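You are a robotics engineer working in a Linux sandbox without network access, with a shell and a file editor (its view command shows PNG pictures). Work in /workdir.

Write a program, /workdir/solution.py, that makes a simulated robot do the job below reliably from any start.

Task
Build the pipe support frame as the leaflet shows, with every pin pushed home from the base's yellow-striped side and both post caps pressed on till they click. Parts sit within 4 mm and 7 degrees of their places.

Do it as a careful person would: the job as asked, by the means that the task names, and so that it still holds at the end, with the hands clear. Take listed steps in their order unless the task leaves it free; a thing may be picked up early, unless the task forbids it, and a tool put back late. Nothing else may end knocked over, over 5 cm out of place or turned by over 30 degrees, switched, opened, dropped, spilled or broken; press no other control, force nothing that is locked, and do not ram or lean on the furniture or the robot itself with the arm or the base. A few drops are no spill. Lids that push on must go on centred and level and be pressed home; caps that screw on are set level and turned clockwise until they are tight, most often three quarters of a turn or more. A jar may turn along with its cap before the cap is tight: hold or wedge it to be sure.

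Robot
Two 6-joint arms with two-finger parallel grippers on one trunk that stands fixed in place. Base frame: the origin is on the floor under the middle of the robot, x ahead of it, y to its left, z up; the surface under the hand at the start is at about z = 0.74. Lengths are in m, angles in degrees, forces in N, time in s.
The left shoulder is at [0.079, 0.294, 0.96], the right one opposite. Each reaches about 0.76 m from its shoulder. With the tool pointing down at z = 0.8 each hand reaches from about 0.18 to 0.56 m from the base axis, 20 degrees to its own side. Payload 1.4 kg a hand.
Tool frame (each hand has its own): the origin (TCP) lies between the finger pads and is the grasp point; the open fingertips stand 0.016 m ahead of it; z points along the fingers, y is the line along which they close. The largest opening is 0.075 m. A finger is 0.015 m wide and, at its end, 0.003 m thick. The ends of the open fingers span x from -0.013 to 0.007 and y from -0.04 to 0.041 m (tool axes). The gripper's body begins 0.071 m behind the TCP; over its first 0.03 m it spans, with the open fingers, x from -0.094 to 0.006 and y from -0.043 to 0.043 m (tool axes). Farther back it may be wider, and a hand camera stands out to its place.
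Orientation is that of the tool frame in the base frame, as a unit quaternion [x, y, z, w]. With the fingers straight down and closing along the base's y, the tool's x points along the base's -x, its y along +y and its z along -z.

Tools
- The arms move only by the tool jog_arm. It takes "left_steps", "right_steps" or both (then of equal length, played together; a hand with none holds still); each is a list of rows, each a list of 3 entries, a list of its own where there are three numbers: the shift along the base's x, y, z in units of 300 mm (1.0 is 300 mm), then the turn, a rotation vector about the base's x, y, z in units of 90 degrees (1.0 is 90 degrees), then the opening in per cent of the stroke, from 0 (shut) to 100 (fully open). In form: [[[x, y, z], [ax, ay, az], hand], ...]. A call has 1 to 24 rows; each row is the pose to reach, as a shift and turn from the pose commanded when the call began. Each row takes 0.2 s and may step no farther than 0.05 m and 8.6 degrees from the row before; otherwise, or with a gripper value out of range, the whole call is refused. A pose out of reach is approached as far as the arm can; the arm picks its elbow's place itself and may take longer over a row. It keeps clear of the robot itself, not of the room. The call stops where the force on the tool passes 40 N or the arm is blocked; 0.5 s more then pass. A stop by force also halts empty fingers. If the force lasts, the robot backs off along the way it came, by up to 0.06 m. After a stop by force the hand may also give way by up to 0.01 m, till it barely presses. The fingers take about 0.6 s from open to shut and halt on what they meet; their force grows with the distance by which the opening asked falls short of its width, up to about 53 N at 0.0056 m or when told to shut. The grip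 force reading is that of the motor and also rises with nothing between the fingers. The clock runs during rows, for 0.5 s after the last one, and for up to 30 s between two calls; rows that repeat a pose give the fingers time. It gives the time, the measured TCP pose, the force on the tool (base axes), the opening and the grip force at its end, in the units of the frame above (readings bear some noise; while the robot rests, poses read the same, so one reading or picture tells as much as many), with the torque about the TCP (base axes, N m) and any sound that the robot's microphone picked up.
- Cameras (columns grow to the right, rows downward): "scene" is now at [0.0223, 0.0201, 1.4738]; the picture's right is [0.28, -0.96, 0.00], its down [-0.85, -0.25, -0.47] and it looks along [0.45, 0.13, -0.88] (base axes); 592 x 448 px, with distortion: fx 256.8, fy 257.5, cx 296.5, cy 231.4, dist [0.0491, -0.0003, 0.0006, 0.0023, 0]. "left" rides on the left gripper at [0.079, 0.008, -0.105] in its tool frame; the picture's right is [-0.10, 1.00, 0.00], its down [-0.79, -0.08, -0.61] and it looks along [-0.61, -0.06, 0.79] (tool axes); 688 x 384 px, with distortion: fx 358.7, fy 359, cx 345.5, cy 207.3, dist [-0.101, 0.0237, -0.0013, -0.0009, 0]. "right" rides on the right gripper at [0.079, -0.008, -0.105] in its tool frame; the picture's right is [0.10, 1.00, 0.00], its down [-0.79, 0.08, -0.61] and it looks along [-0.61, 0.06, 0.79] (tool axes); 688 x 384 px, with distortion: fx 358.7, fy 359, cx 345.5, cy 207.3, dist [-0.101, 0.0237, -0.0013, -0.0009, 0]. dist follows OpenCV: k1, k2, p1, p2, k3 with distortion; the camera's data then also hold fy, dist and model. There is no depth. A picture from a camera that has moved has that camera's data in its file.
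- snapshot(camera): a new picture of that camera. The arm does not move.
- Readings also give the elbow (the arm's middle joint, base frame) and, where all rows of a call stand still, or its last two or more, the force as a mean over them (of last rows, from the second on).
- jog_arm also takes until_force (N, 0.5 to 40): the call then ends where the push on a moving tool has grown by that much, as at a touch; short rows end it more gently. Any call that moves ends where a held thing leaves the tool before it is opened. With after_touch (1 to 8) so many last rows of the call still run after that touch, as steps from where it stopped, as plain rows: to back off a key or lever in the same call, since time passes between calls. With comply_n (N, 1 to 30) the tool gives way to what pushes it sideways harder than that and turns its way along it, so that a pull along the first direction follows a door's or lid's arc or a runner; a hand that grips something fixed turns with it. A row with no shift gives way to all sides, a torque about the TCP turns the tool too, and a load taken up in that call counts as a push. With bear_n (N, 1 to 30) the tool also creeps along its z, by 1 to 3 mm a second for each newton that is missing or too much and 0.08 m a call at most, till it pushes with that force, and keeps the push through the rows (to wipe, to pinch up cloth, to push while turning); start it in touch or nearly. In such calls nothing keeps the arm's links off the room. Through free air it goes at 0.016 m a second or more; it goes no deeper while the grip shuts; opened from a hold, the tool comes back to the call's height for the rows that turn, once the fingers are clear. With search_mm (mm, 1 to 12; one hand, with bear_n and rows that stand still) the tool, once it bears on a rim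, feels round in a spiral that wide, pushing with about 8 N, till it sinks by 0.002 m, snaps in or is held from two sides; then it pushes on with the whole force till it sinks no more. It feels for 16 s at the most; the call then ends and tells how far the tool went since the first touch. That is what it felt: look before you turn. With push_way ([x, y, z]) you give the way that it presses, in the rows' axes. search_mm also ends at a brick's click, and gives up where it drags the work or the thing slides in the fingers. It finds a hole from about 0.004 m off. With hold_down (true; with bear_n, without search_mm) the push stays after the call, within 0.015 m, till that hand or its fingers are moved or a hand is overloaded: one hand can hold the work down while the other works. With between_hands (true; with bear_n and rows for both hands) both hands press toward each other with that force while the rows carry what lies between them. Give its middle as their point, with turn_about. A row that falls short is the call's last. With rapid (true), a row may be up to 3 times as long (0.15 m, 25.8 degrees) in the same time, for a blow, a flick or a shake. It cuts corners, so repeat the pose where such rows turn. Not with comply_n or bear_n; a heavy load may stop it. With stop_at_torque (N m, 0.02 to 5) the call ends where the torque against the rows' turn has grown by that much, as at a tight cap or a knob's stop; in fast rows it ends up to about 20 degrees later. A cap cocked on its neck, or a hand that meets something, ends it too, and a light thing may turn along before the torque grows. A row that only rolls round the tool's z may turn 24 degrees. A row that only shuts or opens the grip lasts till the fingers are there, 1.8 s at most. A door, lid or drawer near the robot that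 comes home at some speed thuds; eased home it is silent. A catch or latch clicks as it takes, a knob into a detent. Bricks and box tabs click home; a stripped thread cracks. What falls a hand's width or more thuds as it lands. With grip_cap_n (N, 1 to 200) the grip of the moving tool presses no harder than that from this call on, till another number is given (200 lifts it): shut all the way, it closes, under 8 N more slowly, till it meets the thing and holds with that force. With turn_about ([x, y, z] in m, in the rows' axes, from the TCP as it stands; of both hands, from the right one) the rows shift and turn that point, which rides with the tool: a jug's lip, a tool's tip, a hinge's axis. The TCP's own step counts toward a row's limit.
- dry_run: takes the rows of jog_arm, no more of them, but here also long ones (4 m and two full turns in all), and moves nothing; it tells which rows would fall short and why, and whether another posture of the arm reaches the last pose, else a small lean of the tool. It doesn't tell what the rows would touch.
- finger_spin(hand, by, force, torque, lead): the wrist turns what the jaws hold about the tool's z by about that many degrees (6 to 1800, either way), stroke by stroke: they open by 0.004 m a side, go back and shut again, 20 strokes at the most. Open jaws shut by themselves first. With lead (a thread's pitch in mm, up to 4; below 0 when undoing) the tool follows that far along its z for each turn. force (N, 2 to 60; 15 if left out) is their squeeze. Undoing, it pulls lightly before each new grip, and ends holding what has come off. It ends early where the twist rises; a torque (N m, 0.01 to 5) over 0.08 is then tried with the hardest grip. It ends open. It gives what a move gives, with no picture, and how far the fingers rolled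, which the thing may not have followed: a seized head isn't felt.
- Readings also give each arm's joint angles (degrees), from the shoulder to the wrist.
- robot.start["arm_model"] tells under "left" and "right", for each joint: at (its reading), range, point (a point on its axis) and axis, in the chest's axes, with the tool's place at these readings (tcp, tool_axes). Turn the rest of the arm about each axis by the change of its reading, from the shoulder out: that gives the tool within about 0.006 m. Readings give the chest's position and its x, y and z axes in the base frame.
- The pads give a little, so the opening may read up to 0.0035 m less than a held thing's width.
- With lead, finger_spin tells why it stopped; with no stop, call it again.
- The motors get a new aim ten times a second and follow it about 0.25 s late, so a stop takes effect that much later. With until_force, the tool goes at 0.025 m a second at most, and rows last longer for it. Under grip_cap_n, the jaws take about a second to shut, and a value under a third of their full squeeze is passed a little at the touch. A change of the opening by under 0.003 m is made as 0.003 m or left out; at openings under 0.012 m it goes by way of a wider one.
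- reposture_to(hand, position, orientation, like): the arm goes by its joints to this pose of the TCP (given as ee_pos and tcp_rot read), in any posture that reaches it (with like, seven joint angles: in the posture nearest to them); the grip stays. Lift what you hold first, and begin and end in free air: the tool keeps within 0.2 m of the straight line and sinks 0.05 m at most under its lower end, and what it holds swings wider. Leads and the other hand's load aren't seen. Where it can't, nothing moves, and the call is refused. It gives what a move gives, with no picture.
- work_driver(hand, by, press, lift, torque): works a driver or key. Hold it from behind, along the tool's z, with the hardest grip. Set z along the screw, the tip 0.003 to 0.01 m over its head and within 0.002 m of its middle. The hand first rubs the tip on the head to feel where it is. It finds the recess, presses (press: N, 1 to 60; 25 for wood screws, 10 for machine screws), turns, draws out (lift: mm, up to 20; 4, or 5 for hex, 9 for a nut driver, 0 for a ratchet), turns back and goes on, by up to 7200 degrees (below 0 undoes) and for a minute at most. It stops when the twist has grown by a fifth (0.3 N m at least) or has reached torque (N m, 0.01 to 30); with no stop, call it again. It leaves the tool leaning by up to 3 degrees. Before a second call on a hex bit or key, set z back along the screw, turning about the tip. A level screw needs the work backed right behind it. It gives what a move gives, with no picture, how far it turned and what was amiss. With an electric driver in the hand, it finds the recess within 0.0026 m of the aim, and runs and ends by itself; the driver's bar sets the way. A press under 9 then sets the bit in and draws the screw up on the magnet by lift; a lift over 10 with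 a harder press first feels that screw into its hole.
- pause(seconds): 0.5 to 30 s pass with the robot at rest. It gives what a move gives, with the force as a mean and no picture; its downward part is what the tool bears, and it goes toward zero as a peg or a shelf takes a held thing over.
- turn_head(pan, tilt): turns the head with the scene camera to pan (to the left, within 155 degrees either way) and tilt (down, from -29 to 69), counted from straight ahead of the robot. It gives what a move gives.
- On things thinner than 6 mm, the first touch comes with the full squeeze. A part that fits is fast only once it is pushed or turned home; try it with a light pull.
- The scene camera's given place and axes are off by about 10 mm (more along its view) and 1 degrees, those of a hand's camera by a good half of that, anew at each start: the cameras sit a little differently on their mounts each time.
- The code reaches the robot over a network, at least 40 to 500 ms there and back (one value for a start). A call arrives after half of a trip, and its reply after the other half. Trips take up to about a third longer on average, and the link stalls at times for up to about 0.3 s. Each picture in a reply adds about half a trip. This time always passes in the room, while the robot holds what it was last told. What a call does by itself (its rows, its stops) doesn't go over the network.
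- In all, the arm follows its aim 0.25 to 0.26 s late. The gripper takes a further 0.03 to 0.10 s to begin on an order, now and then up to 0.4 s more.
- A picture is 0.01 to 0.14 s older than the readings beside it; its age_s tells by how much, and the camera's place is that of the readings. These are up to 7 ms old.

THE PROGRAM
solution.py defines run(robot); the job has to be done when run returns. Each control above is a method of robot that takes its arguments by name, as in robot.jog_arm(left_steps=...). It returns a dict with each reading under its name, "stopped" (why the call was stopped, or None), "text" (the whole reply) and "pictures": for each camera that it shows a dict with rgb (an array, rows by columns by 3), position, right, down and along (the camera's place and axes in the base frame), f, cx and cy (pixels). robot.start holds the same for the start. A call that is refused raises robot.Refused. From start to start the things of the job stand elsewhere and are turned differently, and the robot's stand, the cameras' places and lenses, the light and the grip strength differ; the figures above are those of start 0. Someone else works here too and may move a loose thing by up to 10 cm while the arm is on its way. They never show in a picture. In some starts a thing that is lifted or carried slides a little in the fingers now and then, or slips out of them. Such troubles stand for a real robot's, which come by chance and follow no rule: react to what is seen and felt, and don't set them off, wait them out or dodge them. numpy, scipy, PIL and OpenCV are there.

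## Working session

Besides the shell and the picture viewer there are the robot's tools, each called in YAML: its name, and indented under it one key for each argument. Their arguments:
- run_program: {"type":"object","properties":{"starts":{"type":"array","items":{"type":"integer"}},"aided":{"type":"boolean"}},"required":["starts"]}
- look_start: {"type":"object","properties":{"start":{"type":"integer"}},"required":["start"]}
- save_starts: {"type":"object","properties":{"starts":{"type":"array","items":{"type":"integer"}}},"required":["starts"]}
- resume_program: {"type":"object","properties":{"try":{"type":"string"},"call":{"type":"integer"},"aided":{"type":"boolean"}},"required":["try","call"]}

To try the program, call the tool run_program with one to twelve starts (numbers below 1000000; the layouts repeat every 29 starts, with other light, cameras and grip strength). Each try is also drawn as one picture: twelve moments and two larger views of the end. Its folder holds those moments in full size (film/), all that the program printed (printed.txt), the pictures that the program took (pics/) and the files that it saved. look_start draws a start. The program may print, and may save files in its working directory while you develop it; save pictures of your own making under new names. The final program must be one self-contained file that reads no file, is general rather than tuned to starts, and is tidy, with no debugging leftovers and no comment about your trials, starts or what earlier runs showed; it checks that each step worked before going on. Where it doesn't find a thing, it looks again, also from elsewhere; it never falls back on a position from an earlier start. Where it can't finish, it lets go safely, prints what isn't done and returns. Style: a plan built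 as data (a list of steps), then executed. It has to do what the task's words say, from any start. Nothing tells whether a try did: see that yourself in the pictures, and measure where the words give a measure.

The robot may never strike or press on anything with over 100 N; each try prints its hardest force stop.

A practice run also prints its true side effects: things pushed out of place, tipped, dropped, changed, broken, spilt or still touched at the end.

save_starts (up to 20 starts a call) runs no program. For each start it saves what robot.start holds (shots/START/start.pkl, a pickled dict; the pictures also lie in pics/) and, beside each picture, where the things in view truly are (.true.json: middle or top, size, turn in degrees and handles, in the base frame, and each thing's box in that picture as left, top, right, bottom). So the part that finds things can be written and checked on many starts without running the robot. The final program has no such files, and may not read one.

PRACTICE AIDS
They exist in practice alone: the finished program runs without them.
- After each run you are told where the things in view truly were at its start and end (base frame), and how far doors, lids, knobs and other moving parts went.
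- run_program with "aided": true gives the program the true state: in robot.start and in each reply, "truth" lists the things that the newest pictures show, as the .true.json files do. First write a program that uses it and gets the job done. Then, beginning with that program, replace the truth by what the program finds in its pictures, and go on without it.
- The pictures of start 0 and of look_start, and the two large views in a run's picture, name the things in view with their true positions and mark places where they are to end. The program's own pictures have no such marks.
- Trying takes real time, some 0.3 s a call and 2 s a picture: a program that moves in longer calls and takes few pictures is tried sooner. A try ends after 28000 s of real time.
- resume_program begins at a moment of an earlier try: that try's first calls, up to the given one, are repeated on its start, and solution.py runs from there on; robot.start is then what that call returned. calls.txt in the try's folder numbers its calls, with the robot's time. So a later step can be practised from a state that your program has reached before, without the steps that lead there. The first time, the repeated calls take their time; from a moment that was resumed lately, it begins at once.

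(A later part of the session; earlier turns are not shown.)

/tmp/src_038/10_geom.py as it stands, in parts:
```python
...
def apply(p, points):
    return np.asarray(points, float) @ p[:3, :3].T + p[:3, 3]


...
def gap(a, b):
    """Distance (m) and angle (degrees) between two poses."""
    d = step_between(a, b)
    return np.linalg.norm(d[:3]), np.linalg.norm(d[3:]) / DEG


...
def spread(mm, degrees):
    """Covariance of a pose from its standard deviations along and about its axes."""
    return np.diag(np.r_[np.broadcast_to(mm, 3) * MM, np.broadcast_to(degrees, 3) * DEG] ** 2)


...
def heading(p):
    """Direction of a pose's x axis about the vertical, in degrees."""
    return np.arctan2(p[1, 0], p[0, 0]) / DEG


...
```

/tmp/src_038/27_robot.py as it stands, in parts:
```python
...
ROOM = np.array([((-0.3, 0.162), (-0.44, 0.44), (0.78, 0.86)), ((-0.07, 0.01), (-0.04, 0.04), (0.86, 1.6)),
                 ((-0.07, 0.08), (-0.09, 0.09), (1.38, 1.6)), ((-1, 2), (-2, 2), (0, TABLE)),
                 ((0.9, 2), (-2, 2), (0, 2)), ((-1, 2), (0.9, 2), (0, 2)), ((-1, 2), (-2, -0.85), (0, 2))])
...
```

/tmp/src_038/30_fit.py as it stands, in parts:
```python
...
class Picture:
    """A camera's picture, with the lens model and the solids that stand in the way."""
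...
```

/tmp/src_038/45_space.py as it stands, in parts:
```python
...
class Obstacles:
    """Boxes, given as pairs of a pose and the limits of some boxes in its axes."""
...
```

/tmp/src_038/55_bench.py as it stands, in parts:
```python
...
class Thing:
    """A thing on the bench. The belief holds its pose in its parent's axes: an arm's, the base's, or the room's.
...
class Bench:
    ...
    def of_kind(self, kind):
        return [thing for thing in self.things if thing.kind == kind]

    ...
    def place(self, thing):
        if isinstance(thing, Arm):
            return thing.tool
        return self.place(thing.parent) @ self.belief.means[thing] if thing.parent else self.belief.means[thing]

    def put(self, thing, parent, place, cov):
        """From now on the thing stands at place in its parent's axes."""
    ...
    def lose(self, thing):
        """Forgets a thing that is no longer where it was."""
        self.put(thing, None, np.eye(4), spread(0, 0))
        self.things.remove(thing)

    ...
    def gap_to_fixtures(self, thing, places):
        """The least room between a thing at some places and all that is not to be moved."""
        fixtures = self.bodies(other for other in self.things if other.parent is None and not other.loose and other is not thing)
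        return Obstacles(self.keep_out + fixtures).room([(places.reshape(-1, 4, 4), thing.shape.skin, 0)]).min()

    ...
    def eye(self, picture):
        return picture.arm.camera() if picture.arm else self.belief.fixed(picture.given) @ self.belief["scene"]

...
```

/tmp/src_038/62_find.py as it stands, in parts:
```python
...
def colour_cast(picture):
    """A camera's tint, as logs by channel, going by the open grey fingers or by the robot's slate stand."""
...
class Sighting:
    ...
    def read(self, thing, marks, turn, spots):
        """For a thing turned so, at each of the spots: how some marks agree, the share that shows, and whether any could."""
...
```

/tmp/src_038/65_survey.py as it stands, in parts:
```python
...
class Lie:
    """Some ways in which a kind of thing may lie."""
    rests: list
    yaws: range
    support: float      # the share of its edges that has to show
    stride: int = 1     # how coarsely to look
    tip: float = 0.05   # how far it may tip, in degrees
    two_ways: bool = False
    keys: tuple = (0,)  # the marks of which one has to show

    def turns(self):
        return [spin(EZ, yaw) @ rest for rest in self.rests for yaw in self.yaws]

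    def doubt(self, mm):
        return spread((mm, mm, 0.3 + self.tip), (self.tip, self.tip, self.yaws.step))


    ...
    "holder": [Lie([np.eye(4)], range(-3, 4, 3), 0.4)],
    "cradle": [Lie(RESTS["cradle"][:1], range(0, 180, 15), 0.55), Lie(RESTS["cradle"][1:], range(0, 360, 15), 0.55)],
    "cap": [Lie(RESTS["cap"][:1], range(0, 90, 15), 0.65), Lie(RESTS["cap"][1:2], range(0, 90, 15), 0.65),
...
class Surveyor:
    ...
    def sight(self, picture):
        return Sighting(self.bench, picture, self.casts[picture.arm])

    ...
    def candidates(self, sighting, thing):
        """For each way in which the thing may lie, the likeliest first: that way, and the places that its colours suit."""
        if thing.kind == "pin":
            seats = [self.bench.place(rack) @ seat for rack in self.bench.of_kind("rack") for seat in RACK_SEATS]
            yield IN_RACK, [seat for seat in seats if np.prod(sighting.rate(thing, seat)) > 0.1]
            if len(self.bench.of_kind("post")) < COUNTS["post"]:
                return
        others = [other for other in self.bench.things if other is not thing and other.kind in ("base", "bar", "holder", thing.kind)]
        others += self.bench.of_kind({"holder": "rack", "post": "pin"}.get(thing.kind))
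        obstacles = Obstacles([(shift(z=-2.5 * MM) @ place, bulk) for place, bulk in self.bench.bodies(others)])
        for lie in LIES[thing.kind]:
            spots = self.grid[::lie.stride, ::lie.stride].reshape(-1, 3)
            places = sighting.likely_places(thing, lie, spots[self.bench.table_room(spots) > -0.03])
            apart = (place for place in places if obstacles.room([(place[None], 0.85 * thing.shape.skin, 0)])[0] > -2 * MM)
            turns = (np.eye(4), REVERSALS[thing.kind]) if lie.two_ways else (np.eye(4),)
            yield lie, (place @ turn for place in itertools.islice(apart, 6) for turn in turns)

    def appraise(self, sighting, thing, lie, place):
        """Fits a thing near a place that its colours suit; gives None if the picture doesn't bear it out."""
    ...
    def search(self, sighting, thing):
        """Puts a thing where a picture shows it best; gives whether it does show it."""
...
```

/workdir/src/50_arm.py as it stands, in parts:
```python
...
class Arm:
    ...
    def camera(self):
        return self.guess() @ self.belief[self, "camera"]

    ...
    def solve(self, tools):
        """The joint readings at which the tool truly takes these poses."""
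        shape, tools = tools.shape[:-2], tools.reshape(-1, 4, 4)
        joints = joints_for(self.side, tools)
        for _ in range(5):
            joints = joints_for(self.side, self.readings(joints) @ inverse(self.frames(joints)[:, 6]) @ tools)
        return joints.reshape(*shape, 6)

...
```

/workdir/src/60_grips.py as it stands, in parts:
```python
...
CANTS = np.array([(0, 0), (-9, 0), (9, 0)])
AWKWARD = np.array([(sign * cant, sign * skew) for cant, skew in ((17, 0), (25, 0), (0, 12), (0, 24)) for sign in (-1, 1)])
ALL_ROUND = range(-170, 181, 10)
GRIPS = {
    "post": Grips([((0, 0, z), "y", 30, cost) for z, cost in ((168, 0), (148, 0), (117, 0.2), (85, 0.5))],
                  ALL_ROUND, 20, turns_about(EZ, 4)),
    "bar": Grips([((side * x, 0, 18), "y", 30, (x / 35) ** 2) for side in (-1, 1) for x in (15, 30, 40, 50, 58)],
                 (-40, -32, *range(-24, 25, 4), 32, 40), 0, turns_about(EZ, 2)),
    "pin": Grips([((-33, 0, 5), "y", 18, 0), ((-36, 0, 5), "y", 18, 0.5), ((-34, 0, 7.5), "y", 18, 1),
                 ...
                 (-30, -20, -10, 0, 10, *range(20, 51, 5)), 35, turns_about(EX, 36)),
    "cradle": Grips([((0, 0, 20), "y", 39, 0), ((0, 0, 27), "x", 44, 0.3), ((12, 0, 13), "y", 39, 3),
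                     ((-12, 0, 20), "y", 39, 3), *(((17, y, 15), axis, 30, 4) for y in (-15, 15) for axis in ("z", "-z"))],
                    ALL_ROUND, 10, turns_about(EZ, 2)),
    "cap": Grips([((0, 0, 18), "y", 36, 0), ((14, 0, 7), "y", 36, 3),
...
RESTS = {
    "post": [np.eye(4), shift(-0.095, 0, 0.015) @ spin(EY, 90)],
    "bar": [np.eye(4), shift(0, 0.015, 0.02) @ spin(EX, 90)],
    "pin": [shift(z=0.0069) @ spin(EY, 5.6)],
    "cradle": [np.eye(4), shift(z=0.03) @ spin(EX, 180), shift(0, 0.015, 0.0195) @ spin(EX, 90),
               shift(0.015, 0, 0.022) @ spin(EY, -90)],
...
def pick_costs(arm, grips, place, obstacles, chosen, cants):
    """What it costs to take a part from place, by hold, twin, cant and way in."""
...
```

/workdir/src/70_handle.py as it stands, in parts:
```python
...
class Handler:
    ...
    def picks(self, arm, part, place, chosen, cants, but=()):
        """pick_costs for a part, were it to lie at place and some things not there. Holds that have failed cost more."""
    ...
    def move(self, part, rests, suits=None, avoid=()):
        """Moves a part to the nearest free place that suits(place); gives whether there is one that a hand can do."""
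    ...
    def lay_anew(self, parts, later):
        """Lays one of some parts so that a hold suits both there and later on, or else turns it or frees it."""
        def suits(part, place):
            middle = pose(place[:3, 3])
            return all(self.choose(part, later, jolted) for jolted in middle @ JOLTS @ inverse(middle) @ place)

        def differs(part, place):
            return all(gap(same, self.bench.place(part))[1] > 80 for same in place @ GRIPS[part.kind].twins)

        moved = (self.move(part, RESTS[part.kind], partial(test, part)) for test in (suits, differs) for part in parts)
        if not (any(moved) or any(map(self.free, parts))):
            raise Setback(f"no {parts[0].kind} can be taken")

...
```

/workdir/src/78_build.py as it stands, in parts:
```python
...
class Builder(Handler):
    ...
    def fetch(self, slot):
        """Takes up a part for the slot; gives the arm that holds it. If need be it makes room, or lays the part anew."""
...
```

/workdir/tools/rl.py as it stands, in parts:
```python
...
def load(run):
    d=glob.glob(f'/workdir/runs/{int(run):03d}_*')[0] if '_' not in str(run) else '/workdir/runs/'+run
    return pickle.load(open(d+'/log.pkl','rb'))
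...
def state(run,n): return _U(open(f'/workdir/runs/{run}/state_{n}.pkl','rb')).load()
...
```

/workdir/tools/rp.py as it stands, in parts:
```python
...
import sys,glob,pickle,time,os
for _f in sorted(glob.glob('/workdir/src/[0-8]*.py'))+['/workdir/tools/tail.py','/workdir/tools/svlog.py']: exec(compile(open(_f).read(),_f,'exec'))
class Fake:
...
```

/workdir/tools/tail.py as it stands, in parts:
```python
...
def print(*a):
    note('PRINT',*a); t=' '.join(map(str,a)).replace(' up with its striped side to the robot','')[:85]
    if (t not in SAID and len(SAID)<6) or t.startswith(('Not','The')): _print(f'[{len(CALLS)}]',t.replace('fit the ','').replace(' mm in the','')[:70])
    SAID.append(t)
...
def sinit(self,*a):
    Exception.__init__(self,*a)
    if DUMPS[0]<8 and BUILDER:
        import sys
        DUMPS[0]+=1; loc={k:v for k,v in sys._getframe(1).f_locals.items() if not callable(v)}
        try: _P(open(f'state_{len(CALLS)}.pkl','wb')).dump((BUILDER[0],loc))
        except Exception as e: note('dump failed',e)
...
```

```bash
cd /workdir && tools/n 039_start355 0 22 all | cut -c1-250 | grep -vE "fit [0-9]+ left (pin|rack|holder|bar|post|base|cap)"; cat /tmp/f1.txt; ls runs/039_start355 runs/039_start355/pics | head -40
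```

```text
[0] travel left [0.16, 0.5, 1.0]
[4]   search 4 cradle new FOUND c0 [0.656, 0.088, 0.74] y30 t0 n215 sup 0.70 sur 2 col 0.68 sh 1.00 ok | [0.648, 0.092, 0.74] y165 t0 n174 sup 0.63 sur 8 col 0.68 sh 1.00
[4] peer_at cradle [0.658, 0.089, 0.74]
[5] travel left [0.583, 0.187, 0.83]
[8]    fit 8 left cradle  n92 sup 0.88 sur 2.5 fr 0.0 [-0.3 -0.6  0.9  0.3  0.1  0.2]
[8]   search 8 cradle old FOUND c1 [0.64, 0.107, 0.762] y90 t90 n130 sup 0.56 sur 20 col 1.00 sh 0.94 ok | [0.637, 0.101, 0.762] y120 t90 n130 sup 0.56 sur 24 col 1.00 sh
[8] mount ======== cradle on the upper crossbar
[8] take left cradle cost 4.8 hold 193 [ 17. -15.  15.] lean 90 twin 0 cant 0 way 2
[8] travel left [0.642, 0.105, 0.832]
[11]    fit 11 left cradle  n62 sup 0.26 sur 10.0 fr 2.2 [-2.1  2.6  2.8  0.2  0.  -0.1]
[11]    fit 11 left cradle  n90 sup 0.53 sur 5.0 fr 5.4 FEW [ 0.6 10.5 13.   1.   0.   0.1]
[11] PRINT fit the cradle on the upper crossbar: a cradle isn't where it was
[12] travel left [0.16, 0.5, 1.0]
[16]   search 16 cradle new FOUND c0 [0.66, 0.063, 0.76] y-150 t90 n71 sup 0.71 sur 11 col 0.96 sh 0.38 no | [0.664, 0.066, 0.76] y-165 t90 n73 sup 0.71 sur 17 col 0.97 s
[16] peer_at cradle [0.628, 0.115, 0.762]
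[16] travel left [0.478, 0.19, 0.858]
[18]    fit 18 left cradle  n13 sup 0.87 sur 0.4 fr 0.0 [-0.   0.  -0.1 -0.   0.2  0. ]
[18]   search 18 cradle old none [0.688, 0.064, 0.74] y45 t0 n51 sup 0.50 sur 3 col 0.81 sh 0.83 no | [0.688, 0.064, 0.74] y15 t0 n34 sup 0.66 sur 12 col 0.46 sh 0.83 no
[18]   review cradle [0.628, 0.115, 0.762] -1 -> -2 [0.98 0.89]
[18] peer_at cradle [0.628, 0.115, 0.762]
[18] travel left [0.496, 0.217, 0.858]
[20]    fit 20 left cradle  n29 sup 0.95 sur 0.6 fr 0.0 [-0.  -0.3  0.   0.   0.1  0.1]
[20]   search 20 cradle old none [0.684, 0.052, 0.74] y120 t0 n38 sup 0.50 sur 4 col 0.68 sh 0.94 no | [0.684, 0.056, 0.74] y60 t0 n46 sup 0.39 sur 1 col 0.55 sh 0.83 no
[20]   review cradle [0.628, 0.115, 0.762] -2 -> -3 [1. 0.]
[20]   search 20 cradle old FOUND c1 [0.648, 0.07, 0.76] y-165 t90 n215 sup 0.80 sur 1 col 1.00 sh 1.00 ok | [0.629, 0.103, 0.762] y135 t90 n166 sup 0.56 sur 16 col 1.00 
[20] mount ======== cradle on the upper crossbar
[20] dump failed cannot pickle 'generator' object
[20] PRINT fit the cradle on the upper crossbar: no cradle can be taken
[20] travel left [0.16, 0.5, 1.0]
cradle 1 [590. 243.] FAIL no cradle can be taken 1s
cradle 1 [420. 396.] l2/180 t180 l2/-130 t90 l3/70 4s
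cradle 1 [ 531. -444.] r2/-130 t90 r3/60 2s
cradle 1 [345. 309.] FAIL no cradle can be taken 1s
cradle 1 [532. 300.] l2/180 t180 l2/180 t180 l2/180 t180 l2/180 t180 l2/180 t180 l2/180 t180 FAIL no cradle can be taken 16s
cradle 1 [632. 302.] l2/-130 t90 l3/60 2s
cradle 1 [ 545. -499.] r2/-130 t90 r3/60 2s
cradle 1 [541. -87.] l2/-130 t90 l3/70 2s
cradle 2 [ 343. -201.] r1/-70 t90 r1/90 3s
cradle 2 [219. 371.] l1/80 0s
cradle 2 [409. 347.] l1/100 0s
cradle 2 [520. -71.] r7/20 t90 r1/90 2s
cradle 2 [ 529. -407.] r1/-50 t90 r1/90 2s
cradle 2 [ 324. -136.] l1/80 0s
cradle 2 [668. 410.] FAIL no cradle can be taken 2s
cradle 2 [ 607. -363.] r1/-60 t90 r1/90 1s
cradle 3 [434. 396.] l3/50 0s
cradle 3 [ 392. -492.] r6/-130 t90 r1/90 2s
cradle 3 [524. 353.] l0/-60 t90 l3/70 2s
cradle 3 [376. 424.] l0/-50 t90 l3/70 2s
cradle 3 [ 586. -347.] r6/-130 t90 r1/90 2s
cradle 3 [261. 276.] l6/-130 t90 l1/80 3s
cradle 3 [284.  -0.] l3/70 0s
cradle 3 [ 251. -483.] r3/50 0s
runs/039_start355:
calls.txt
film
film.png
log.pkl
notes.txt
pics
printed.txt
solution.py
state_11.pkl
state_20.pkl
state_23.pkl
state_25.pkl
state_27.pkl
state_29.pkl
state_31.pkl
state_33.pkl

runs/039_start355/pics:
805_scene.json
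805_scene.png
809_left.json
809_left.png
812_left.json
812_left.png
817_scene.json
817_scene.png
819_left.json
819_left.png
821_left.json
821_left.png
824_scene.json
824_scene.png
826_scene.json
826_scene.png
828_scene.json
828_scene.png
830_scene.json
830_scene.png
832_scene.json
```

```bash
cd /workdir && cat > /tmp/a.py <<'E'
exec(open('tools/rl.py').read())
b,loc=state('039_start355',23); bench=b.bench
part=[p for p in bench.of_kind('cradle') if p.loose][0]
P=bench.place(part); print(P.round(3).tolist(),len(part.tried))
g=GRIPS['cradle']
for arm in bench.arms:
    for name,c in (('level',CANTS),('awk',AWKWARD)):
        m=b.picks(arm,part,P,g.every,c).min(axis=(1,2,3))
        print(arm.name,name,[(int(i//36),ALL_ROUND[i%36],float(round(m[i],1))) for i in np.flatnonzero(np.isfinite(m))])
        m=pick_costs(arm,g,P,Obstacles([(np.eye(4),ROOM)]),g.every,c).min(axis=(1,2,3))
        print('  no obst',[(int(i//36),ALL_ROUND[i%36],float(round(m[i],1))) for i in np.flatnonzero(np.isfinite(m))])
E
tools/py /tmp/a.py; cat src/30_fit.py | sed -n 95,183p; cat tools/svlog.py
```

```text
        low, mid, high = slope[:, :-2], slope[:, 1:-1], slope[:, 2:]
        peaks = np.where((mid >= low) & (mid > high), strength[:, 1:-1], 0)
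        where = steps[1:-1] + 0.25 * (high - low) / np.maximum(2 * mid - low - high, 1e-6)
        best = np.argsort(-peaks, axis=1)[:, :count]
        peaks = np.take_along_axis(peaks, best, 1)
        merit = peaks ** 2 / (peaks ** 2 + 0.6 ** 2) * (peaks / (peaks[:, :1] + 1e-6)) ** 0.25
        return np.where(peaks > 0, np.take_along_axis(where, best, 1), 1e3), merit


@dataclass
class Fit:
    """A fitted pose, what the picture says about it (info, pull), and the share of its edges that show.

    Its freedom is the log of the number of unlike poses among which it was sought.
    """
    place: np.ndarray
    info: np.ndarray = field(default_factory=lambda: np.zeros((6, 6)))
    pull: np.ndarray = field(default_factory=lambda: np.zeros(6))
    support: float = 0.0
    points: int = 0
    surprise: float = 0.0
    freedom: float = 0.0

    @property
    def worth(self):
        return self.support - 0.004 * self.surprise


def settle(picture, shape, start, prior, cov, reaches=(6, 3, 2.5)):
    """Draws a shape's edges onto the picture's, from `start`, against a prior belief (prior, cov).

    Blur and glare make outlines swell or shrink, so a seventh unknown stands for that.
    """
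    place = start
    for reach in reaches:
        outline = Outline(picture, shape, place)
        if len(outline.at) < 8:
            return Fit(start)
        found, merit = outline.candidates(reach)
        jacobian = np.column_stack([outline.jacobian(), outline.trust == 1])
        stiffness = np.linalg.inv(block_diag(cov, outline.flaw.mean()))
        back, step = np.r_[step_between(place, prior), 0], np.zeros(7)
        leeway = np.minimum((jacobian[:, :6] @ cov * jacobian[:, :6]).sum(1, keepdims=True), reach ** 2 / 4 - 1)
        for part in (1, 0.5, 0.25, 0.1, 0, 0):
            match = merit * np.exp(-0.5 * (found - (jacobian @ step)[:, None]) ** 2 / (0.8 ** 2 + part * leeway))
            share = match / (match.sum(1, keepdims=True) + 0.15)
            info = (jacobian.T * (outline.weight * share.sum(1))) @ jacobian
            pull = jacobian.T @ (outline.weight * (share * np.where(share > 0, found, 0)).sum(1))
            step = np.linalg.solve(info + stiffness, pull + stiffness @ back)
        place = nudge(place, step[:6])
    hits = (merit * np.exp(-0.5 * (found - (jacobian @ step)[:, None]) ** 2)).max(1)
    off = step_between(prior, place)
    swell = info[:6, 6] / (info[6, 6] + stiffness[6, 6])
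    info, pull = info[:6, :6] - np.outer(swell, info[6, :6]), pull[:6] - swell * pull[6]
    return Fit(place, info, pull - info @ step[:6], np.average(hits, weights=outline.trust), len(hits),
               off @ stiffness[:6, :6] @ off)


def fit(picture, shape, prior, cov, tries=3):
    """Finds a shape near where it is believed to be (camera axes), anywhere within that belief."""
    outline = Outline(picture, shape, prior)
    if len(outline.at) < 8:
        return Fit(prior)
    root = np.linalg.cholesky(cov)
    moves = outline.jacobian() @ root
    _, sizes, ways = np.linalg.svd(moves / np.sqrt(len(moves)), full_matrices=False)
    if sizes[0] < 1.2:
        return settle(picture, shape, prior, prior, cov)
    reach = int(np.clip(3.5 * np.linalg.norm(moves, axis=1).max(), 6, 70))
    steps, _, strength = outline.profiles(reach)
    merit = (strength ** 2 / (strength ** 2 + 1.0)).astype(np.float32)
    rng = np.random.default_rng(0)
    draws = np.vstack([np.zeros(6), rng.normal(size=(2500, 6)) * 1.3 * np.minimum(sizes / 2, 1)]) @ ways
    rows = np.arange(len(moves))
    for blur in np.geomspace(max(sizes[0] / 3, 1.0), 1.0, 4):
        soft = cv2.GaussianBlur(cv2.dilate(merit, np.ones((1, 2 * int(blur) + 1))), (0, 1), 2 * blur)
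        index = np.clip(np.rint((draws @ moves.T - steps[0]) * 2).astype(int), 0, len(steps) - 1)
        score = soft[rows, index] @ outline.trust / outline.trust.sum() - 0.003 * (draws ** 2).sum(1)
        kept = []
        for i in np.argsort(-score)[:400]:
            if all(np.linalg.norm(ways @ (draws[i] - other) * sizes) > 1.5 * blur for other in kept):
                kept.append(draws[i])
                if len(kept) == 10:
                    break
        jitter = rng.normal(size=(120, 6)) * np.minimum(0.7 * blur / sizes, 0.6) @ ways
        draws = (np.array(kept)[:, None] + np.vstack([np.zeros(6), jitter])).reshape(-1, 6)
    fits = [settle(picture, shape, nudge(prior, root @ draw), prior, cov) for draw in kept[:tries]]
    return replace(max(fits, key=lambda found: found.worth), freedom=np.log(np.maximum(sizes, 1)).sum())

# dev: trace of the survey; report against the truth when aided
_rate=Sighting.rate; RATED=[0,0]
def rate(self,thing,place):
    r=_rate(self,thing,place); RATED[:]=r; return r
Sighting.rate=rate
_fit=fit; LASTFIT=[None]
def fit(*a,**k):
    LASTFIT[0]=_fit(*a,**k); return LASTFIT[0]
_appraise=Surveyor.appraise; TRIED=[]
def appraise(self,s,thing,lie,place):
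    r=_appraise(self,s,thing,lie,place); f=LASTFIT[0]
    TRIED.append((f.worth+.5*RATED[0]+.3*RATED[1],f'{xyz(place)} y{heading(place):.0f} t{np.degrees(np.arccos(place[2,2].clip(-1,1))):.0f} n{f.points} sup {f.support:.2f} sur {f.surprise:.0f} col {RATED[0]:.2f} sh {RATED[1]:.2f} {"ok" if r else "no"}'))
    return r
Surveyor.appraise=appraise
_search=Surveyor.search
def search(self,s,thing):
    TRIED.clear(); old=thing in self.bench.things; r=_search(self,s,thing)
    if r or old or TRIED: note('  search',s.picture.call+1,thing.kind,'old' if old else 'new','FOUND c%d'%thing.credit if r else 'none',' | '.join(t for _,t in sorted(TRIED,reverse=True)[:2]))
    return r
Surveyor.search=search
_review=Surveyor.review
def review(self,s,thing):
    c=thing.credit; P=self.bench.place(thing); _review(self,s,thing)
    if thing.credit<c: note('  review',thing.kind,xyz(P),c,'->',thing.credit,np.round(_rate(s,thing,P),2))
Surveyor.review=review
traced(Surveyor,'peer_at',lambda s,sh,p:f'{[k for k,v in SHAPES.items() if v is sh][0]} {xyz(p)}')
def report(bench):
    T=[]
    for n,k,r in CALLS[::-1]:
        for t in r.get('truth',[]):
            if t['name'] in KIND and not any(u['name']==t['name'] and np.linalg.norm(np.subtract(u['centre'],t['centre']))<.015 for u in T): T.append(t)
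    if not T: return
    out=[]; used=set(); mid=lambda th:apply(bench.place(th),EZ*MID[th.kind])
    off=np.median([min((t['centre']-mid(th) for t in T if KIND[t['name']]==th.kind),key=np.linalg.norm,default=np.zeros(3)) for th in bench.things if th.kind in MID],axis=0)
    for th in bench.things:
        if th.kind in MID:
            P=bench.place(th); c=mid(th)+off; d,i=min([(np.linalg.norm(t['centre']-c),i) for i,t in enumerate(T) if KIND[t['name']]==th.kind],default=(9,0))
            if d>.03: out.append(f'FALSE {th.kind} {c.round(2).tolist()}'); continue
            used.add(i); per={'base':360,'post':90,'bar':180,'cradle':180,'cap':90,'pin':360}[th.kind]
            dy=wrap(heading(P)-90*(th.kind=='pin')-T[i]['yaw'],per); tilt=np.degrees(np.arccos(P[2,0 if th.kind=='pin' else 2].clip(-1,1)))
            if d>.006 or abs(dy)>4 or abs(tilt-T[i]['tilt'])>4: out.append(f'{th.kind} d{d/MM:.0f} y{dy:.0f} t{tilt:.0f}/{T[i]["tilt"]}')
    out+=[f'MISS {KIND[t["name"]]} {np.round(t["centre"],2).tolist()}' for i,t in enumerate(T) if i not in used]
    out+=[f'{k}:{len(bench.of_kind(k))}' for k in COUNTS if len(bench.of_kind(k))!=COUNTS[k]]+([f'unsure {u}'] if 0<len(u:=[t.kind for t in bench.things if t.credit<1])<6 else [])
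    R=[bench.place(t)[:2,3] for t in bench.of_kind('rack')]
    out+=[f'FALSE holder {xyz(bench.place(h))}' for h in bench.of_kind('holder') if min(np.linalg.norm(np.abs(bench.place(h)[:2,3]-r)-[.13,.066]) for r in R)>.006]
    _print('survey',(off/MM).round(0),sum(n=='snapshot' for n,_,_ in CALLS),'pics','; '.join(out)); note('survey',out)Traceback (most recent call last):
  File "/tmp/a.py", line 2, in <module>
    b,loc=state('039_start355',23); bench=b.bench
          ~~~~~^^^^^^^^^^^^^^^^^^^
  File "<string>", line 15, in state
EOFError: Ran out of input
```

```bash
cd /workdir && tools/py -c "
import cv2,numpy as np
ims=[cv2.imread(f'runs/039_start355/pics/{n}_left.png') for n in (809,812,819,821)]
cv2.imwrite('view/a.png',np.vstack([np.hstack(ims[:2]),np.hstack(ims[2:])]))"
```

```text
(no output)
```

View /workdir/view/a.png

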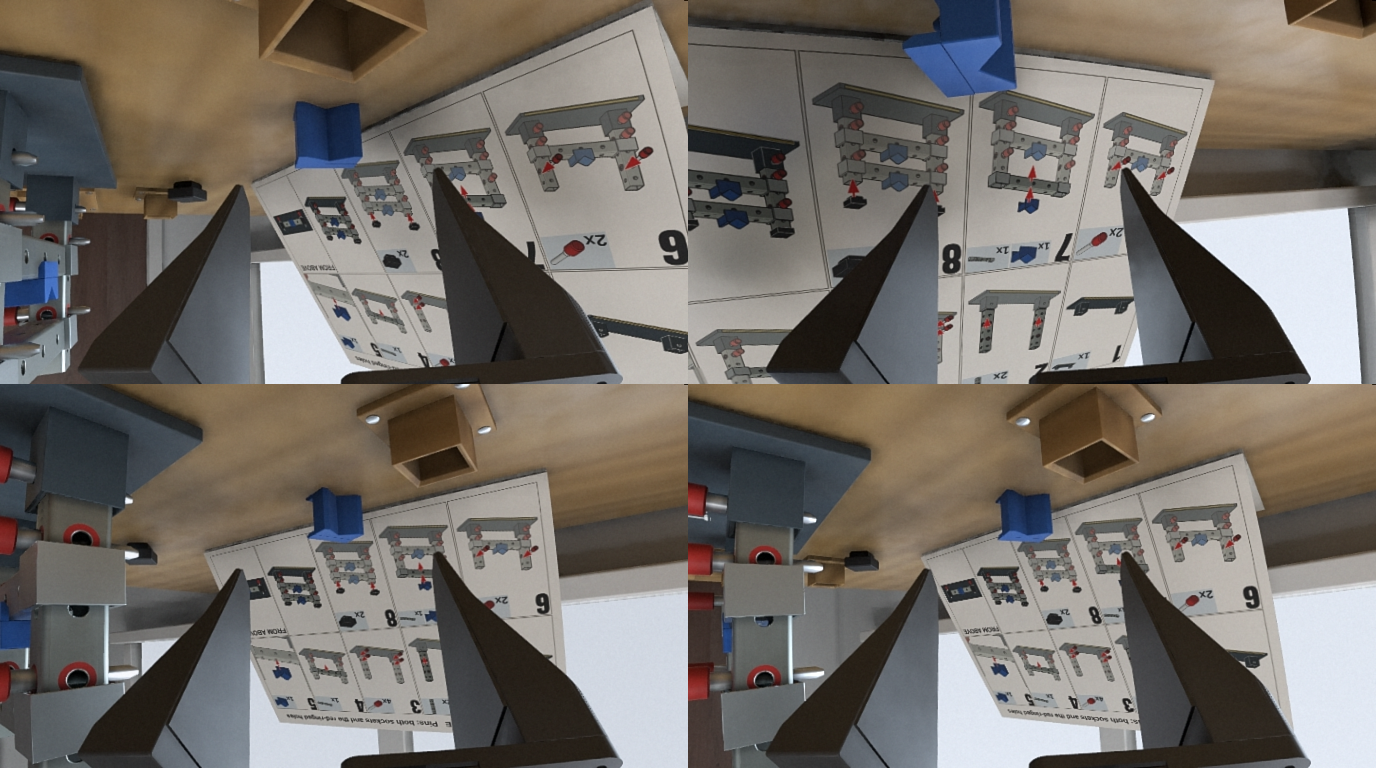

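```bash
cd /workdir && cat > /tmp/e.py <<'E'
import sys; sys.path.insert(0,'tools'); from ed import sub
sub('tools/tail.py',"if not callable(v)}","if not callable(v) and type(v).__name__!='generator'}")
sub('src/65_survey.py','''    keys: tuple = (0,)  # the marks of which one has to show
''','''    keys: tuple = (0,)  # the marks of which one has to show
    tries: int = 6      # how many places are fitted
''')
sub('src/65_survey.py','itertools.islice(apart, 6)','itertools.islice(apart, lie.tries)')
sub('src/65_survey.py','''Lie(RESTS["cradle"][1:], range(0, 360, 15), 0.55)],''','''
               *(Lie([rest], range(0, 360, 15), 0.6, tries=18) for rest in RESTS["cradle"][1:])],''')
sub('src/65_survey.py','''0.55), 
''','''0.55),
''')
sub('src/70_handle.py','''        def differs(part, place):
            return all(gap(same, self.bench.place(part))[1] > 80 for same in place @ GRIPS[part.kind].twins)

        moved = (self.move(part, RESTS[part.kind], partial(test, part)) for test in (suits, differs) for part in parts)
''','''        def tipped(part, place):
            return ((place @ GRIPS[part.kind].twins)[:, 2, :3] @ self.bench.place(part)[2, :3]).max() < 0.5

        def roomy(part, place):
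            return gap(place, self.bench.place(part))[0] > 0.1 and self.bench.gap_to_fixtures(part, place) > 0.045

        moved = (self.move(part, RESTS[part.kind], partial(test, part))
                 for test in (suits, tipped, roomy) for part in parts)
''')
sub('src/70_handle.py','''or else turns it or frees it."""''','''or makes a step to that end."""''')
E
tools/py /tmp/e.py; cat > /tmp/a.py <<'E'
exec(open('tools/rl.py').read())
import json,time
b,loc=state('038_start355',754); bench=b.bench
part=[p for p in bench.of_kind('cradle') if p.loose][0]; bench.lose(part)
sv=Surveyor(bench); pic=bench.lenses['left']
d='/workdir/runs/038_start355/pics/000_left'
sv.casts[pic.arm]=colour_cast(Picture(dict(json.load(open(d+'.json')),rgb=cv2.imread(d+'.png')[...,::-1]),pic.arm))
s=sv.sight(pic); th=Thing('cradle')
for lie,places in sv.candidates(s,th):
    t=time.time(); out=[]
    for P in places:
        f=sv.appraise(s,th,lie,P)
        if f: out.append((round(f.worth,2),round(f.found.support,2),(apply(s.camera@f.found.place,[0,0,.015])*1000).round().tolist(),round(heading(s.camera@f.found.place))))
    print(sorted(out,reverse=True)[:4],round(time.time()-t,1))
sv.search(s,th); P=bench.place(th); part=th
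g=GRIPS['cradle']
for arm in bench.arms:
    for name,c in (('level',CANTS),('awk',AWKWARD)):
        m=b.picks(arm,part,P,g.every,c).min(axis=(1,2,3))
        print(arm.name,name,[(int(i//36),ALL_ROUND[i%36],float(round(m[i],1))) for i in np.flatnonzero(np.isfinite(m))])
        m=pick_costs(arm,g,P,Obstacles([(np.eye(4),ROOM)]),g.every,c).min(axis=(1,2,3))
        print('  no obst',[(int(i//36),ALL_ROUND[i%36],float(round(m[i],1))) for i in np.flatnonzero(np.isfinite(m))])
E
tools/py /tmp/a.py
```

```text
[] 0.6
[] 1.5
[(np.float64(1.62), np.float64(0.83), [644.0, 85.0, 760.0], -157), (np.float64(1.59), np.float64(0.83), [644.0, 85.0, 760.0], -157), (np.float64(1.53), np.float64(0.82), [645.0, 83.0, 759.0], -157), (np.float64(1.5), np.float64(0.82), [645.0, 84.0, 759.0], -157)] 1.6
[] 1.5
left level [(4, 40, 3.5), (4, 50, 0.7)]
  no obst [(1, -40, 0.6), (4, 40, 2.0), (4, 50, 0.2), (4, 60, 1.5), (6, -140, 1.0), (6, -130, 0.0), (6, -120, 1.5)]
left awk [(4, 30, 16.2), (4, 40, 11.5), (4, 50, 8.6), (6, -160, 15.7)]
  no obst [(1, -50, 7.3), (1, -40, 6.6), (4, 30, 13.2), (4, 40, 8.6), (4, 50, 6.1), (4, 60, 7.7), (6, -160, 13.2), (6, -150, 9.0), (6, -140, 6.1), (6, -130, 6.1), (6, -120, 7.7)]
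right level []
  no obst [(6, -120, 1.3)]
right awk []
  no obst [(4, 60, 10.7), (6, -130, 9.1), (6, -120, 7.5)]
```

```bash
cd /workdir && cat >> /tmp/a.py <<'E'
B=b; b=bench; log=[]
for a in b.arms: a.joints=a.command=a.solve(a.parking); a.width=75
def take(g): print('take',g.arm.name,g.hold//36,ALL_ROUND[g.hold%36],g.cost)
def set_down(arm,place): b.put(part,None,place,spread(1,1)); print('down',place.round(2)[:3].tolist())
B.take=take; B.set_down=set_down; B.close_on=lambda g:print('drag'); b.look=lambda *a:None
for a in b.arms: a.glide=a.set_grip=lambda *a,**k:None; a.withdraw=lambda:None
t=time.time()
try: B.fetch([s for s in B.slots if s.kind=='cradle'][1])
except Setback as e: print(e)
print(time.time()-t)
E
tools/py /tmp/a.py | tail -n +13; (tools/py tools/flip.py 5 cradle > /tmp/f1.txt 2>&1 &) ;  tools/py tools/flip.py 6 cap; cat /tmp/f1.txt
```

```text
no cradle can be taken
3.511291265487671
cap 1 [392. 408.] l1/-130 t90 l0/100 3s
cap 1 [ 277. -452.] r1/-130 t90 r0/60 3s
cap 1 [224. 400.] l1/150 t180 r1/-130 t90 r0/60 10s
cap 1 [ 581. -456.] r1/-150 t180 r1/-150 t180 r1/-130 t90 r0/90 10s
cap 1 [ 276. -329.] l1/-130 t90 r0/80 4s
cap 1 [ 618. -372.] r1/-150 t180 r1/-130 t90 r0/80 6s
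cap 1 [ 666. -246.] r1/-130 t90 r0/90 2s
cap 1 [250. 297.] r1/-130 t90 r0/60 4s
cap 2 [ 632. -433.] r3/-50 t90 r0/60 1s
cap 2 [550. 234.] l0/-50 t90 l0/100 2s
cap 2 [ 296. -278.] r0/60 0s
cap 2 [ 251. -244.] r0/90 0s
cap 2 [500.  95.] l2/-60 t90 l0/100 2s
cap 2 [329. -87.] l0/-80 t90 r0/60 5s
cap 2 [688. 273.] l1/-40 t90 l0/100 1s
cap 2 [562. 235.] l0/-40 t90 l0/100 2s
cradle 1 [590. 243.] FAIL no cradle can be taken 1s
cradle 1 [420. 396.] l2/180 t180 l2/-160 t180 l2/-130 t90 l3/70 11s
cradle 1 [ 531. -444.] r2/-130 t90 r3/60 3s
cradle 1 [345. 309.] FAIL no cradle can be taken 2s
cradle 1 [532. 300.] l2/-160 t180 l2/-130 t90 l3/70 7s
cradle 1 [632. 302.] l2/-130 t90 l3/60 2s
cradle 1 [ 545. -499.] r2/-130 t90 r3/60 2s
cradle 1 [541. -87.] l2/-130 t90 l3/70 2s
cradle 2 [ 343. -201.] r1/-70 t90 r1/90 3s
cradle 2 [219. 371.] l1/80 0s
cradle 2 [409. 347.] l1/100 0s
cradle 2 [520. -71.] r7/20 t90 r1/90 2s
cradle 2 [ 529. -407.] r1/-50 t90 r1/90 2s
cradle 2 [ 324. -136.] l1/80 0s
cradle 2 [668. 410.] FAIL no cradle can be taken 3s
cradle 2 [ 607. -363.] r1/-60 t90 r1/90 1s
cradle 3 [434. 396.] l3/50 0s
cradle 3 [ 392. -492.] r6/-130 t90 r1/90 3s
cradle 3 [524. 353.] l0/-60 t90 l3/70 3s
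cradle 3 [376. 424.] l0/-50 t90 l3/70 3s
cradle 3 [ 586. -347.] r6/-130 t90 r1/90 2s
```

```bash
cd /workdir && cat > /tmp/e.py <<'E'
import sys; sys.path.insert(0,'tools'); from ed import sub
sub('src/60_grips.py',''' *(((17, y, 15), axis, 30, 4) for y in (-15, 15) for axis in ("z", "-z"))],''','''
                     *(((x, y, 15), axis, 30, 4) for x, y in ((17, 15), (-17, 15), (17, -15)) for axis in ("z", "-z"))],''')
E
tools/py /tmp/e.py; tools/py /tmp/a.py | tail -n +13;  echo "RES=('038_start355',746)" > /tmp/x.py; tools/dv tools/res.py /tmp/x.py
```

```text
take left 6 -130 6.729657110717157
down [[-0.71, -0.0, 0.71, 0.36], [0.71, -0.0, 0.71, 0.15], [0.0, 1.0, 0.0, 0.76]]
take left 1 90 3.259998371604594
1.6589665412902832
```

resume_program:
  try: "038_start355"
  call: 746
  aided: false

```text
start 355: the program ran to its end; ended at 1425 s after 240 calls; force stops 0; side effects: none; picture: runs/040_start355/film.png
truly, at the start (base frame, m): frame base middle [0.504, 0.014, 0.768], turned 134.0 degrees; frame post middle [0.519, 0.473, 0.835], turned 145.0 degrees; frame pin middle [0.438, 0.332, 0.763], turned -90.0 degrees; frame pin middle [0.438, 0.28, 0.763], turned -90.0 degrees; frame pin middle [0.438, 0.228, 0.763], turned -90.0 degrees; frame crossbar middle [0.286, 0.287, 0.755], turned -92.0 degrees; pipe cradle middle [0.62, 0.375, 0.755], turned 131.0 degrees; frame post middle [0.577, -0.342, 0.835], turned 106.0 degrees; frame pin middle [0.438, -0.268, 0.763], turned -90.0 degrees; frame pin middle [0.438, -0.32, 0.763], turned -90.0 degrees; frame pin middle [0.438, -0.372, 0.763], turned -90.0 degrees; frame crossbar middle [0.405, -0.177, 0.755], turned 179.0 degrees; pipe cradle middle [0.537, -0.431, 0.755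], turned 56.0 degrees; post cap middle [0.407, 0.429, 0.751], turned 152.0 degrees; post cap middle [0.594, -0.177, 0.751], turned -49.0 degrees
truly, at the end (base frame, m): frame base middle [0.447, -0.045, 0.768], turned -86.0 degrees; frame post middle [0.44, 0.055, 0.847], turned 94.0 degrees; frame pin middle [0.427, 0.053, 0.782], turned -87.0 degrees; frame pin middle [0.432, 0.054, 0.886], turned -86.0 degrees; frame pin middle [0.432, 0.054, 0.816], turned -85.0 degrees; frame crossbar middle [0.447, -0.045, 0.906], turned -86.0 degrees; pipe cradle middle [0.448, -0.045, 0.924], turned -86.0 degrees; frame post middle [0.455, -0.145, 0.847], turned 95.0 degrees; frame pin middle [0.442, -0.145, 0.782], turned -84.0 degrees; frame pin middle [0.446, -0.145, 0.816], turned -86.0 degrees; frame pin middle [0.447, -0.145, 0.886], turned -85.0 degrees; frame crossbar middle [0.448, -0.045, 0.836], turned 94.0 degrees; pipe cradle middle [0.448, -0.045, 0.854], turned 94.0 degrees; post cap middle [0.44, 0.055, 0.945], turned -175.0 degrees; post cap middle [0.455, -0.145, 0.945], turned -85.0 degrees; lock bolt middle [0.362, 0.544, 0.772], turned -90.0 degrees
[240] The frame is built.
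cpu 27 calls 240
```

```bash
cd /workdir && cat > /tmp/e.py <<'E'
import sys; sys.path.insert(0,'tools'); from ed import sub
sub('src/60_grips.py','''((12, 0, 13), "y", 39, 3),
                     ((-12, 0, 20), "y", 39, 3),
''','''
                     ((12, 0, 13), "y", 39, 3), ((-12, 0, 20), "y", 39, 3), ((0, 0, 14), "x", 44, 3),
''')
sub('src/60_grips.py','44, 0.3), \n','44, 0.3),\n')
E
tools/py /tmp/e.py; cat tools/lint.py; tools/py tools/lint.py | cut -c1-200; cat src/10_geom.py src/40_belief.py
```

```text
import ast,re,glob,collections
src=''.join(open(f).read() for f in sorted(glob.glob('/workdir/src/[0-9]*.py')))
t=ast.parse(src); words=collections.Counter(re.findall(r'\w+',src)); defs=[]
for n in ast.walk(t):
    if isinstance(n,(ast.FunctionDef,ast.ClassDef)): defs.append(n.name)
    if isinstance(n,ast.Attribute) and isinstance(n.ctx,ast.Store): defs.append(n.attr)
    if isinstance(n,(ast.Import,ast.ImportFrom)): defs+=[a.asname or a.name for a in n.names]
    if isinstance(n,ast.FunctionDef):
        st={x.id for x in ast.walk(n) if isinstance(x,ast.Name) and isinstance(x.ctx,ast.Store)}|{a.arg for a in n.args.args}
        ld={x.id for x in ast.walk(n) if isinstance(x,ast.Name) and isinstance(x.ctx,ast.Load)}
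        if u:=st-ld-{'_','self'}: print('unused in',n.name,u)
for n in t.body:
    if isinstance(n,ast.Assign): defs+=[x.id for x in ast.walk(n) if isinstance(x,ast.Name) and isinstance(x.ctx,ast.Store)]
print('once',[d for d in set(defs) if words[d]<=defs.count(d) and not d.startswith('__')])
for f in sorted(glob.glob('/workdir/src/[0-9]*.py')):
    for i,l in enumerate(open(f),1):
        if len(l.rstrip('\n'))>120: print(f[13:],i,len(l)-1)
once []
27_robot.py 41 122
50_arm.py 27 125
50_arm.py 141 124
50_arm.py 190 124
55_bench.py 82 121
55_bench.py 92 129
55_bench.py 168 121
55_bench.py 178 121
55_bench.py 222 124
60_grips.py 34 123
60_grips.py 96 125
60_grips.py 162 122
62_find.py 80 131
62_find.py 85 127
62_find.py 89 125
62_find.py 104 126
62_find.py 105 122
62_find.py 106 121
62_find.py 108 128
62_find.py 109 128
62_find.py 111 121
62_find.py 149 125
62_find.py 152 128
62_find.py 157 138
62_find.py 165 121
62_find.py 169 123
62_find.py 184 124
62_find.py 190 141
62_find.py 205 126
65_survey.py 54 130
65_survey.py 73 133
65_survey.py 96 123
65_survey.py 102 133
65_survey.py 108 123
70_handle.py 46 121
70_handle.py 60 121
70_handle.py 185 125
70_handle.py 258 126
75_base.py 5 121
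75_base.py 26 124
75_base.py 28 130
75_base.py 55 124
75_base.py 64 128
75_base.py 89 123
78_build.py 28 122
78_build.py 80 121
78_build.py 139 121
78_build.py 191 121
78_build.py 285 122
78_build.py 314 131
78_build.py 334 124
import itertools
from collections import Counter
from dataclasses import dataclass, field, replace
from functools import lru_cache, partial

import cv2
import numpy as np
from scipy.linalg import block_diag
from scipy.sparse.csgraph import dijkstra
from scipy.spatial import ConvexHull
from scipy.spatial.transform import Rotation

MM = 0.001
DEG = np.pi / 180
EX, EY, EZ = np.eye(3)


# ---------------------------------------------------------------- rigid motions

def pose(at=(0, 0, 0), turn=(0, 0, 0)):
    """4x4 pose from a position and a rotation vector (radians) or rotation matrix."""
    out = np.eye(4)
    turn = np.asarray(turn, float)
    out[:3, :3] = turn if turn.ndim == 2 else cv2.Rodrigues(turn)[0]
    out[:3, 3] = at
    return out


def shift(x=0.0, y=0.0, z=0.0):
    return pose((x, y, z))


def spin(axis, degrees):
    return pose(turn=axis * degrees * DEG)


def shifts(vectors):
    """One pose for each of the vectors."""
    out = np.tile(np.eye(4), (*np.shape(vectors)[:-1], 1, 1))
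    out[..., :3, 3] = vectors
    return out


def inverse(p):
    out = p.copy()
    out[..., :3, :3] = np.swapaxes(p[..., :3, :3], -1, -2)
    out[..., :3, 3:] = -out[..., :3, :3] @ p[..., :3, 3:]
    return out


def apply(p, points):
    return np.asarray(points, float) @ p[:3, :3].T + p[:3, 3]


def rotvec(matrix):
    return Rotation.from_matrix(matrix[:3, :3]).as_rotvec()


def nudge(p, step):
    """Pose p moved by a small step (shift, rotation vector) in its own axes."""
    return p @ pose(step[:3], step[3:])


def step_between(a, b):
    """The step for which nudge(a, step) is b."""
    d = inverse(a) @ b
    return np.r_[d[:3, 3], rotvec(d)]


def gap(a, b):
    """Distance (m) and angle (degrees) between two poses."""
    d = step_between(a, b)
    return np.linalg.norm(d[:3]), np.linalg.norm(d[3:]) / DEG


def line_between(a, b, mm, degrees):
    """Poses from a (left out) straight to b, no farther apart than mm and degrees."""
    distance, angle = gap(a, b)
    count = int(max(1, np.ceil(distance / MM / mm), np.ceil(angle / degrees)))
    step = step_between(a, b)
    return np.array([nudge(a, step * (i + 1) / count) for i in range(count)])


def adjoint(p):
    """Turns a small step in p's own axes into the same step in its parent's axes."""
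    out = np.zeros((6, 6))
    out[:3, :3] = out[3:, 3:] = p[:3, :3]
    out[:3, 3:] = np.cross(p[:3, 3], p[:3, :3].T).T
    return out


def spread(mm, degrees):
    """Covariance of a pose from its standard deviations along and about its axes."""
    return np.diag(np.r_[np.broadcast_to(mm, 3) * MM, np.broadcast_to(degrees, 3) * DEG] ** 2)


def in_axes(place, cov):
    """A covariance given in the axes of a pose's parent, at the pose's origin, turned into its own axes."""
    turn = adjoint(inverse(pose(turn=place[:3, :3])))
    return turn @ cov @ turn.T


def unit(v):
    v = np.asarray(v, float)
    return v / np.maximum(np.linalg.norm(v, axis=-1, keepdims=True), 1e-12)


def heading(p):
    """Direction of a pose's x axis about the vertical, in degrees."""
    return np.arctan2(p[1, 0], p[0, 0]) / DEG


def wrap(degrees, period=360.0):
    return (degrees + period / 2) % period - period / 2


# ---------------------------------------------------------------- what is known, and how well

class Guess:
    """A pose, with how it depends on the unknowns of the belief."""

    def __init__(self, mean, slope):
        self.mean, self.slope = mean, slope

    def __matmul__(self, other):
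        if isinstance(other, Guess):
            return Guess(self.mean @ other.mean, adjoint(inverse(other.mean)) @ self.slope + other.slope)
        return Guess(self.mean @ other, adjoint(inverse(other)) @ self.slope)

    def inverse(self):
        return Guess(inverse(self.mean), -adjoint(self.mean) @ self.slope)


class Belief:
    """A Kalman filter over named poses: the flaws of the arms and cameras, and the parts' places."""

    def __init__(self):
        self.means, self.slots = {}, {}
        self.cov = np.zeros((0, 0))

    def set(self, name, mean, cov):
        if name not in self.slots:
            self.slots[name] = slice(len(self.cov), len(self.cov) + 6)
            self.cov = np.pad(self.cov, (0, 6))
        slot = self.slots[name]
        self.cov[slot, :] = self.cov[:, slot] = 0
        self.cov[slot, slot] = cov
        self.means[name] = mean

    def loosen(self, name, cov):
        self.cov[self.slots[name], self.slots[name]] += cov

    def fade(self, name, keep, cov):
        """Lets a passing error die down to the share `keep`; a new one of covariance cov takes its place."""
        slot = self.slots[name]
        self.cov[slot, :] *= keep
        self.cov[:, slot] *= keep
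        self.cov[slot, slot] += (1 - keep ** 2) * cov
        self.means[name] = nudge(np.eye(4), keep * step_between(np.eye(4), self.means[name]))

    def fixed(self, mean):
        return Guess(mean, np.zeros((6, len(self.cov))))

    def __getitem__(self, name):
        guess = self.fixed(self.means[name])
        guess.slope[:, self.slots[name]] = np.eye(6)
        return guess

    def doubt(self, guess):
        return guess.slope @ self.cov @ guess.slope.T

    def doubt_after(self, guess, slope, noise):
        """The doubt that a measurement of this slope and noise would leave."""
        across = guess.slope @ self.cov @ slope.T
        return self.doubt(guess) - across @ np.linalg.solve(slope @ self.cov @ slope.T + noise, across.T)

    def learn(self, guess, found, floor):
        """Takes in a fit of the pose that `guess` stands for; floor is the least error a fit has."""
        soften = np.linalg.inv(np.eye(6) + found.info @ floor)
        info = soften @ found.info
        pull = soften @ found.pull + info @ step_between(guess.mean, found.place)
        across = self.cov @ guess.slope.T
        gain = across @ np.linalg.inv(np.eye(6) + info @ guess.slope @ across)
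        change = gain @ pull
        self.cov -= gain @ info @ across.T
        self.cov = (self.cov + self.cov.T) / 2
        for name, slot in self.slots.items():
            self.means[name] = nudge(self.means[name], change[slot])
```

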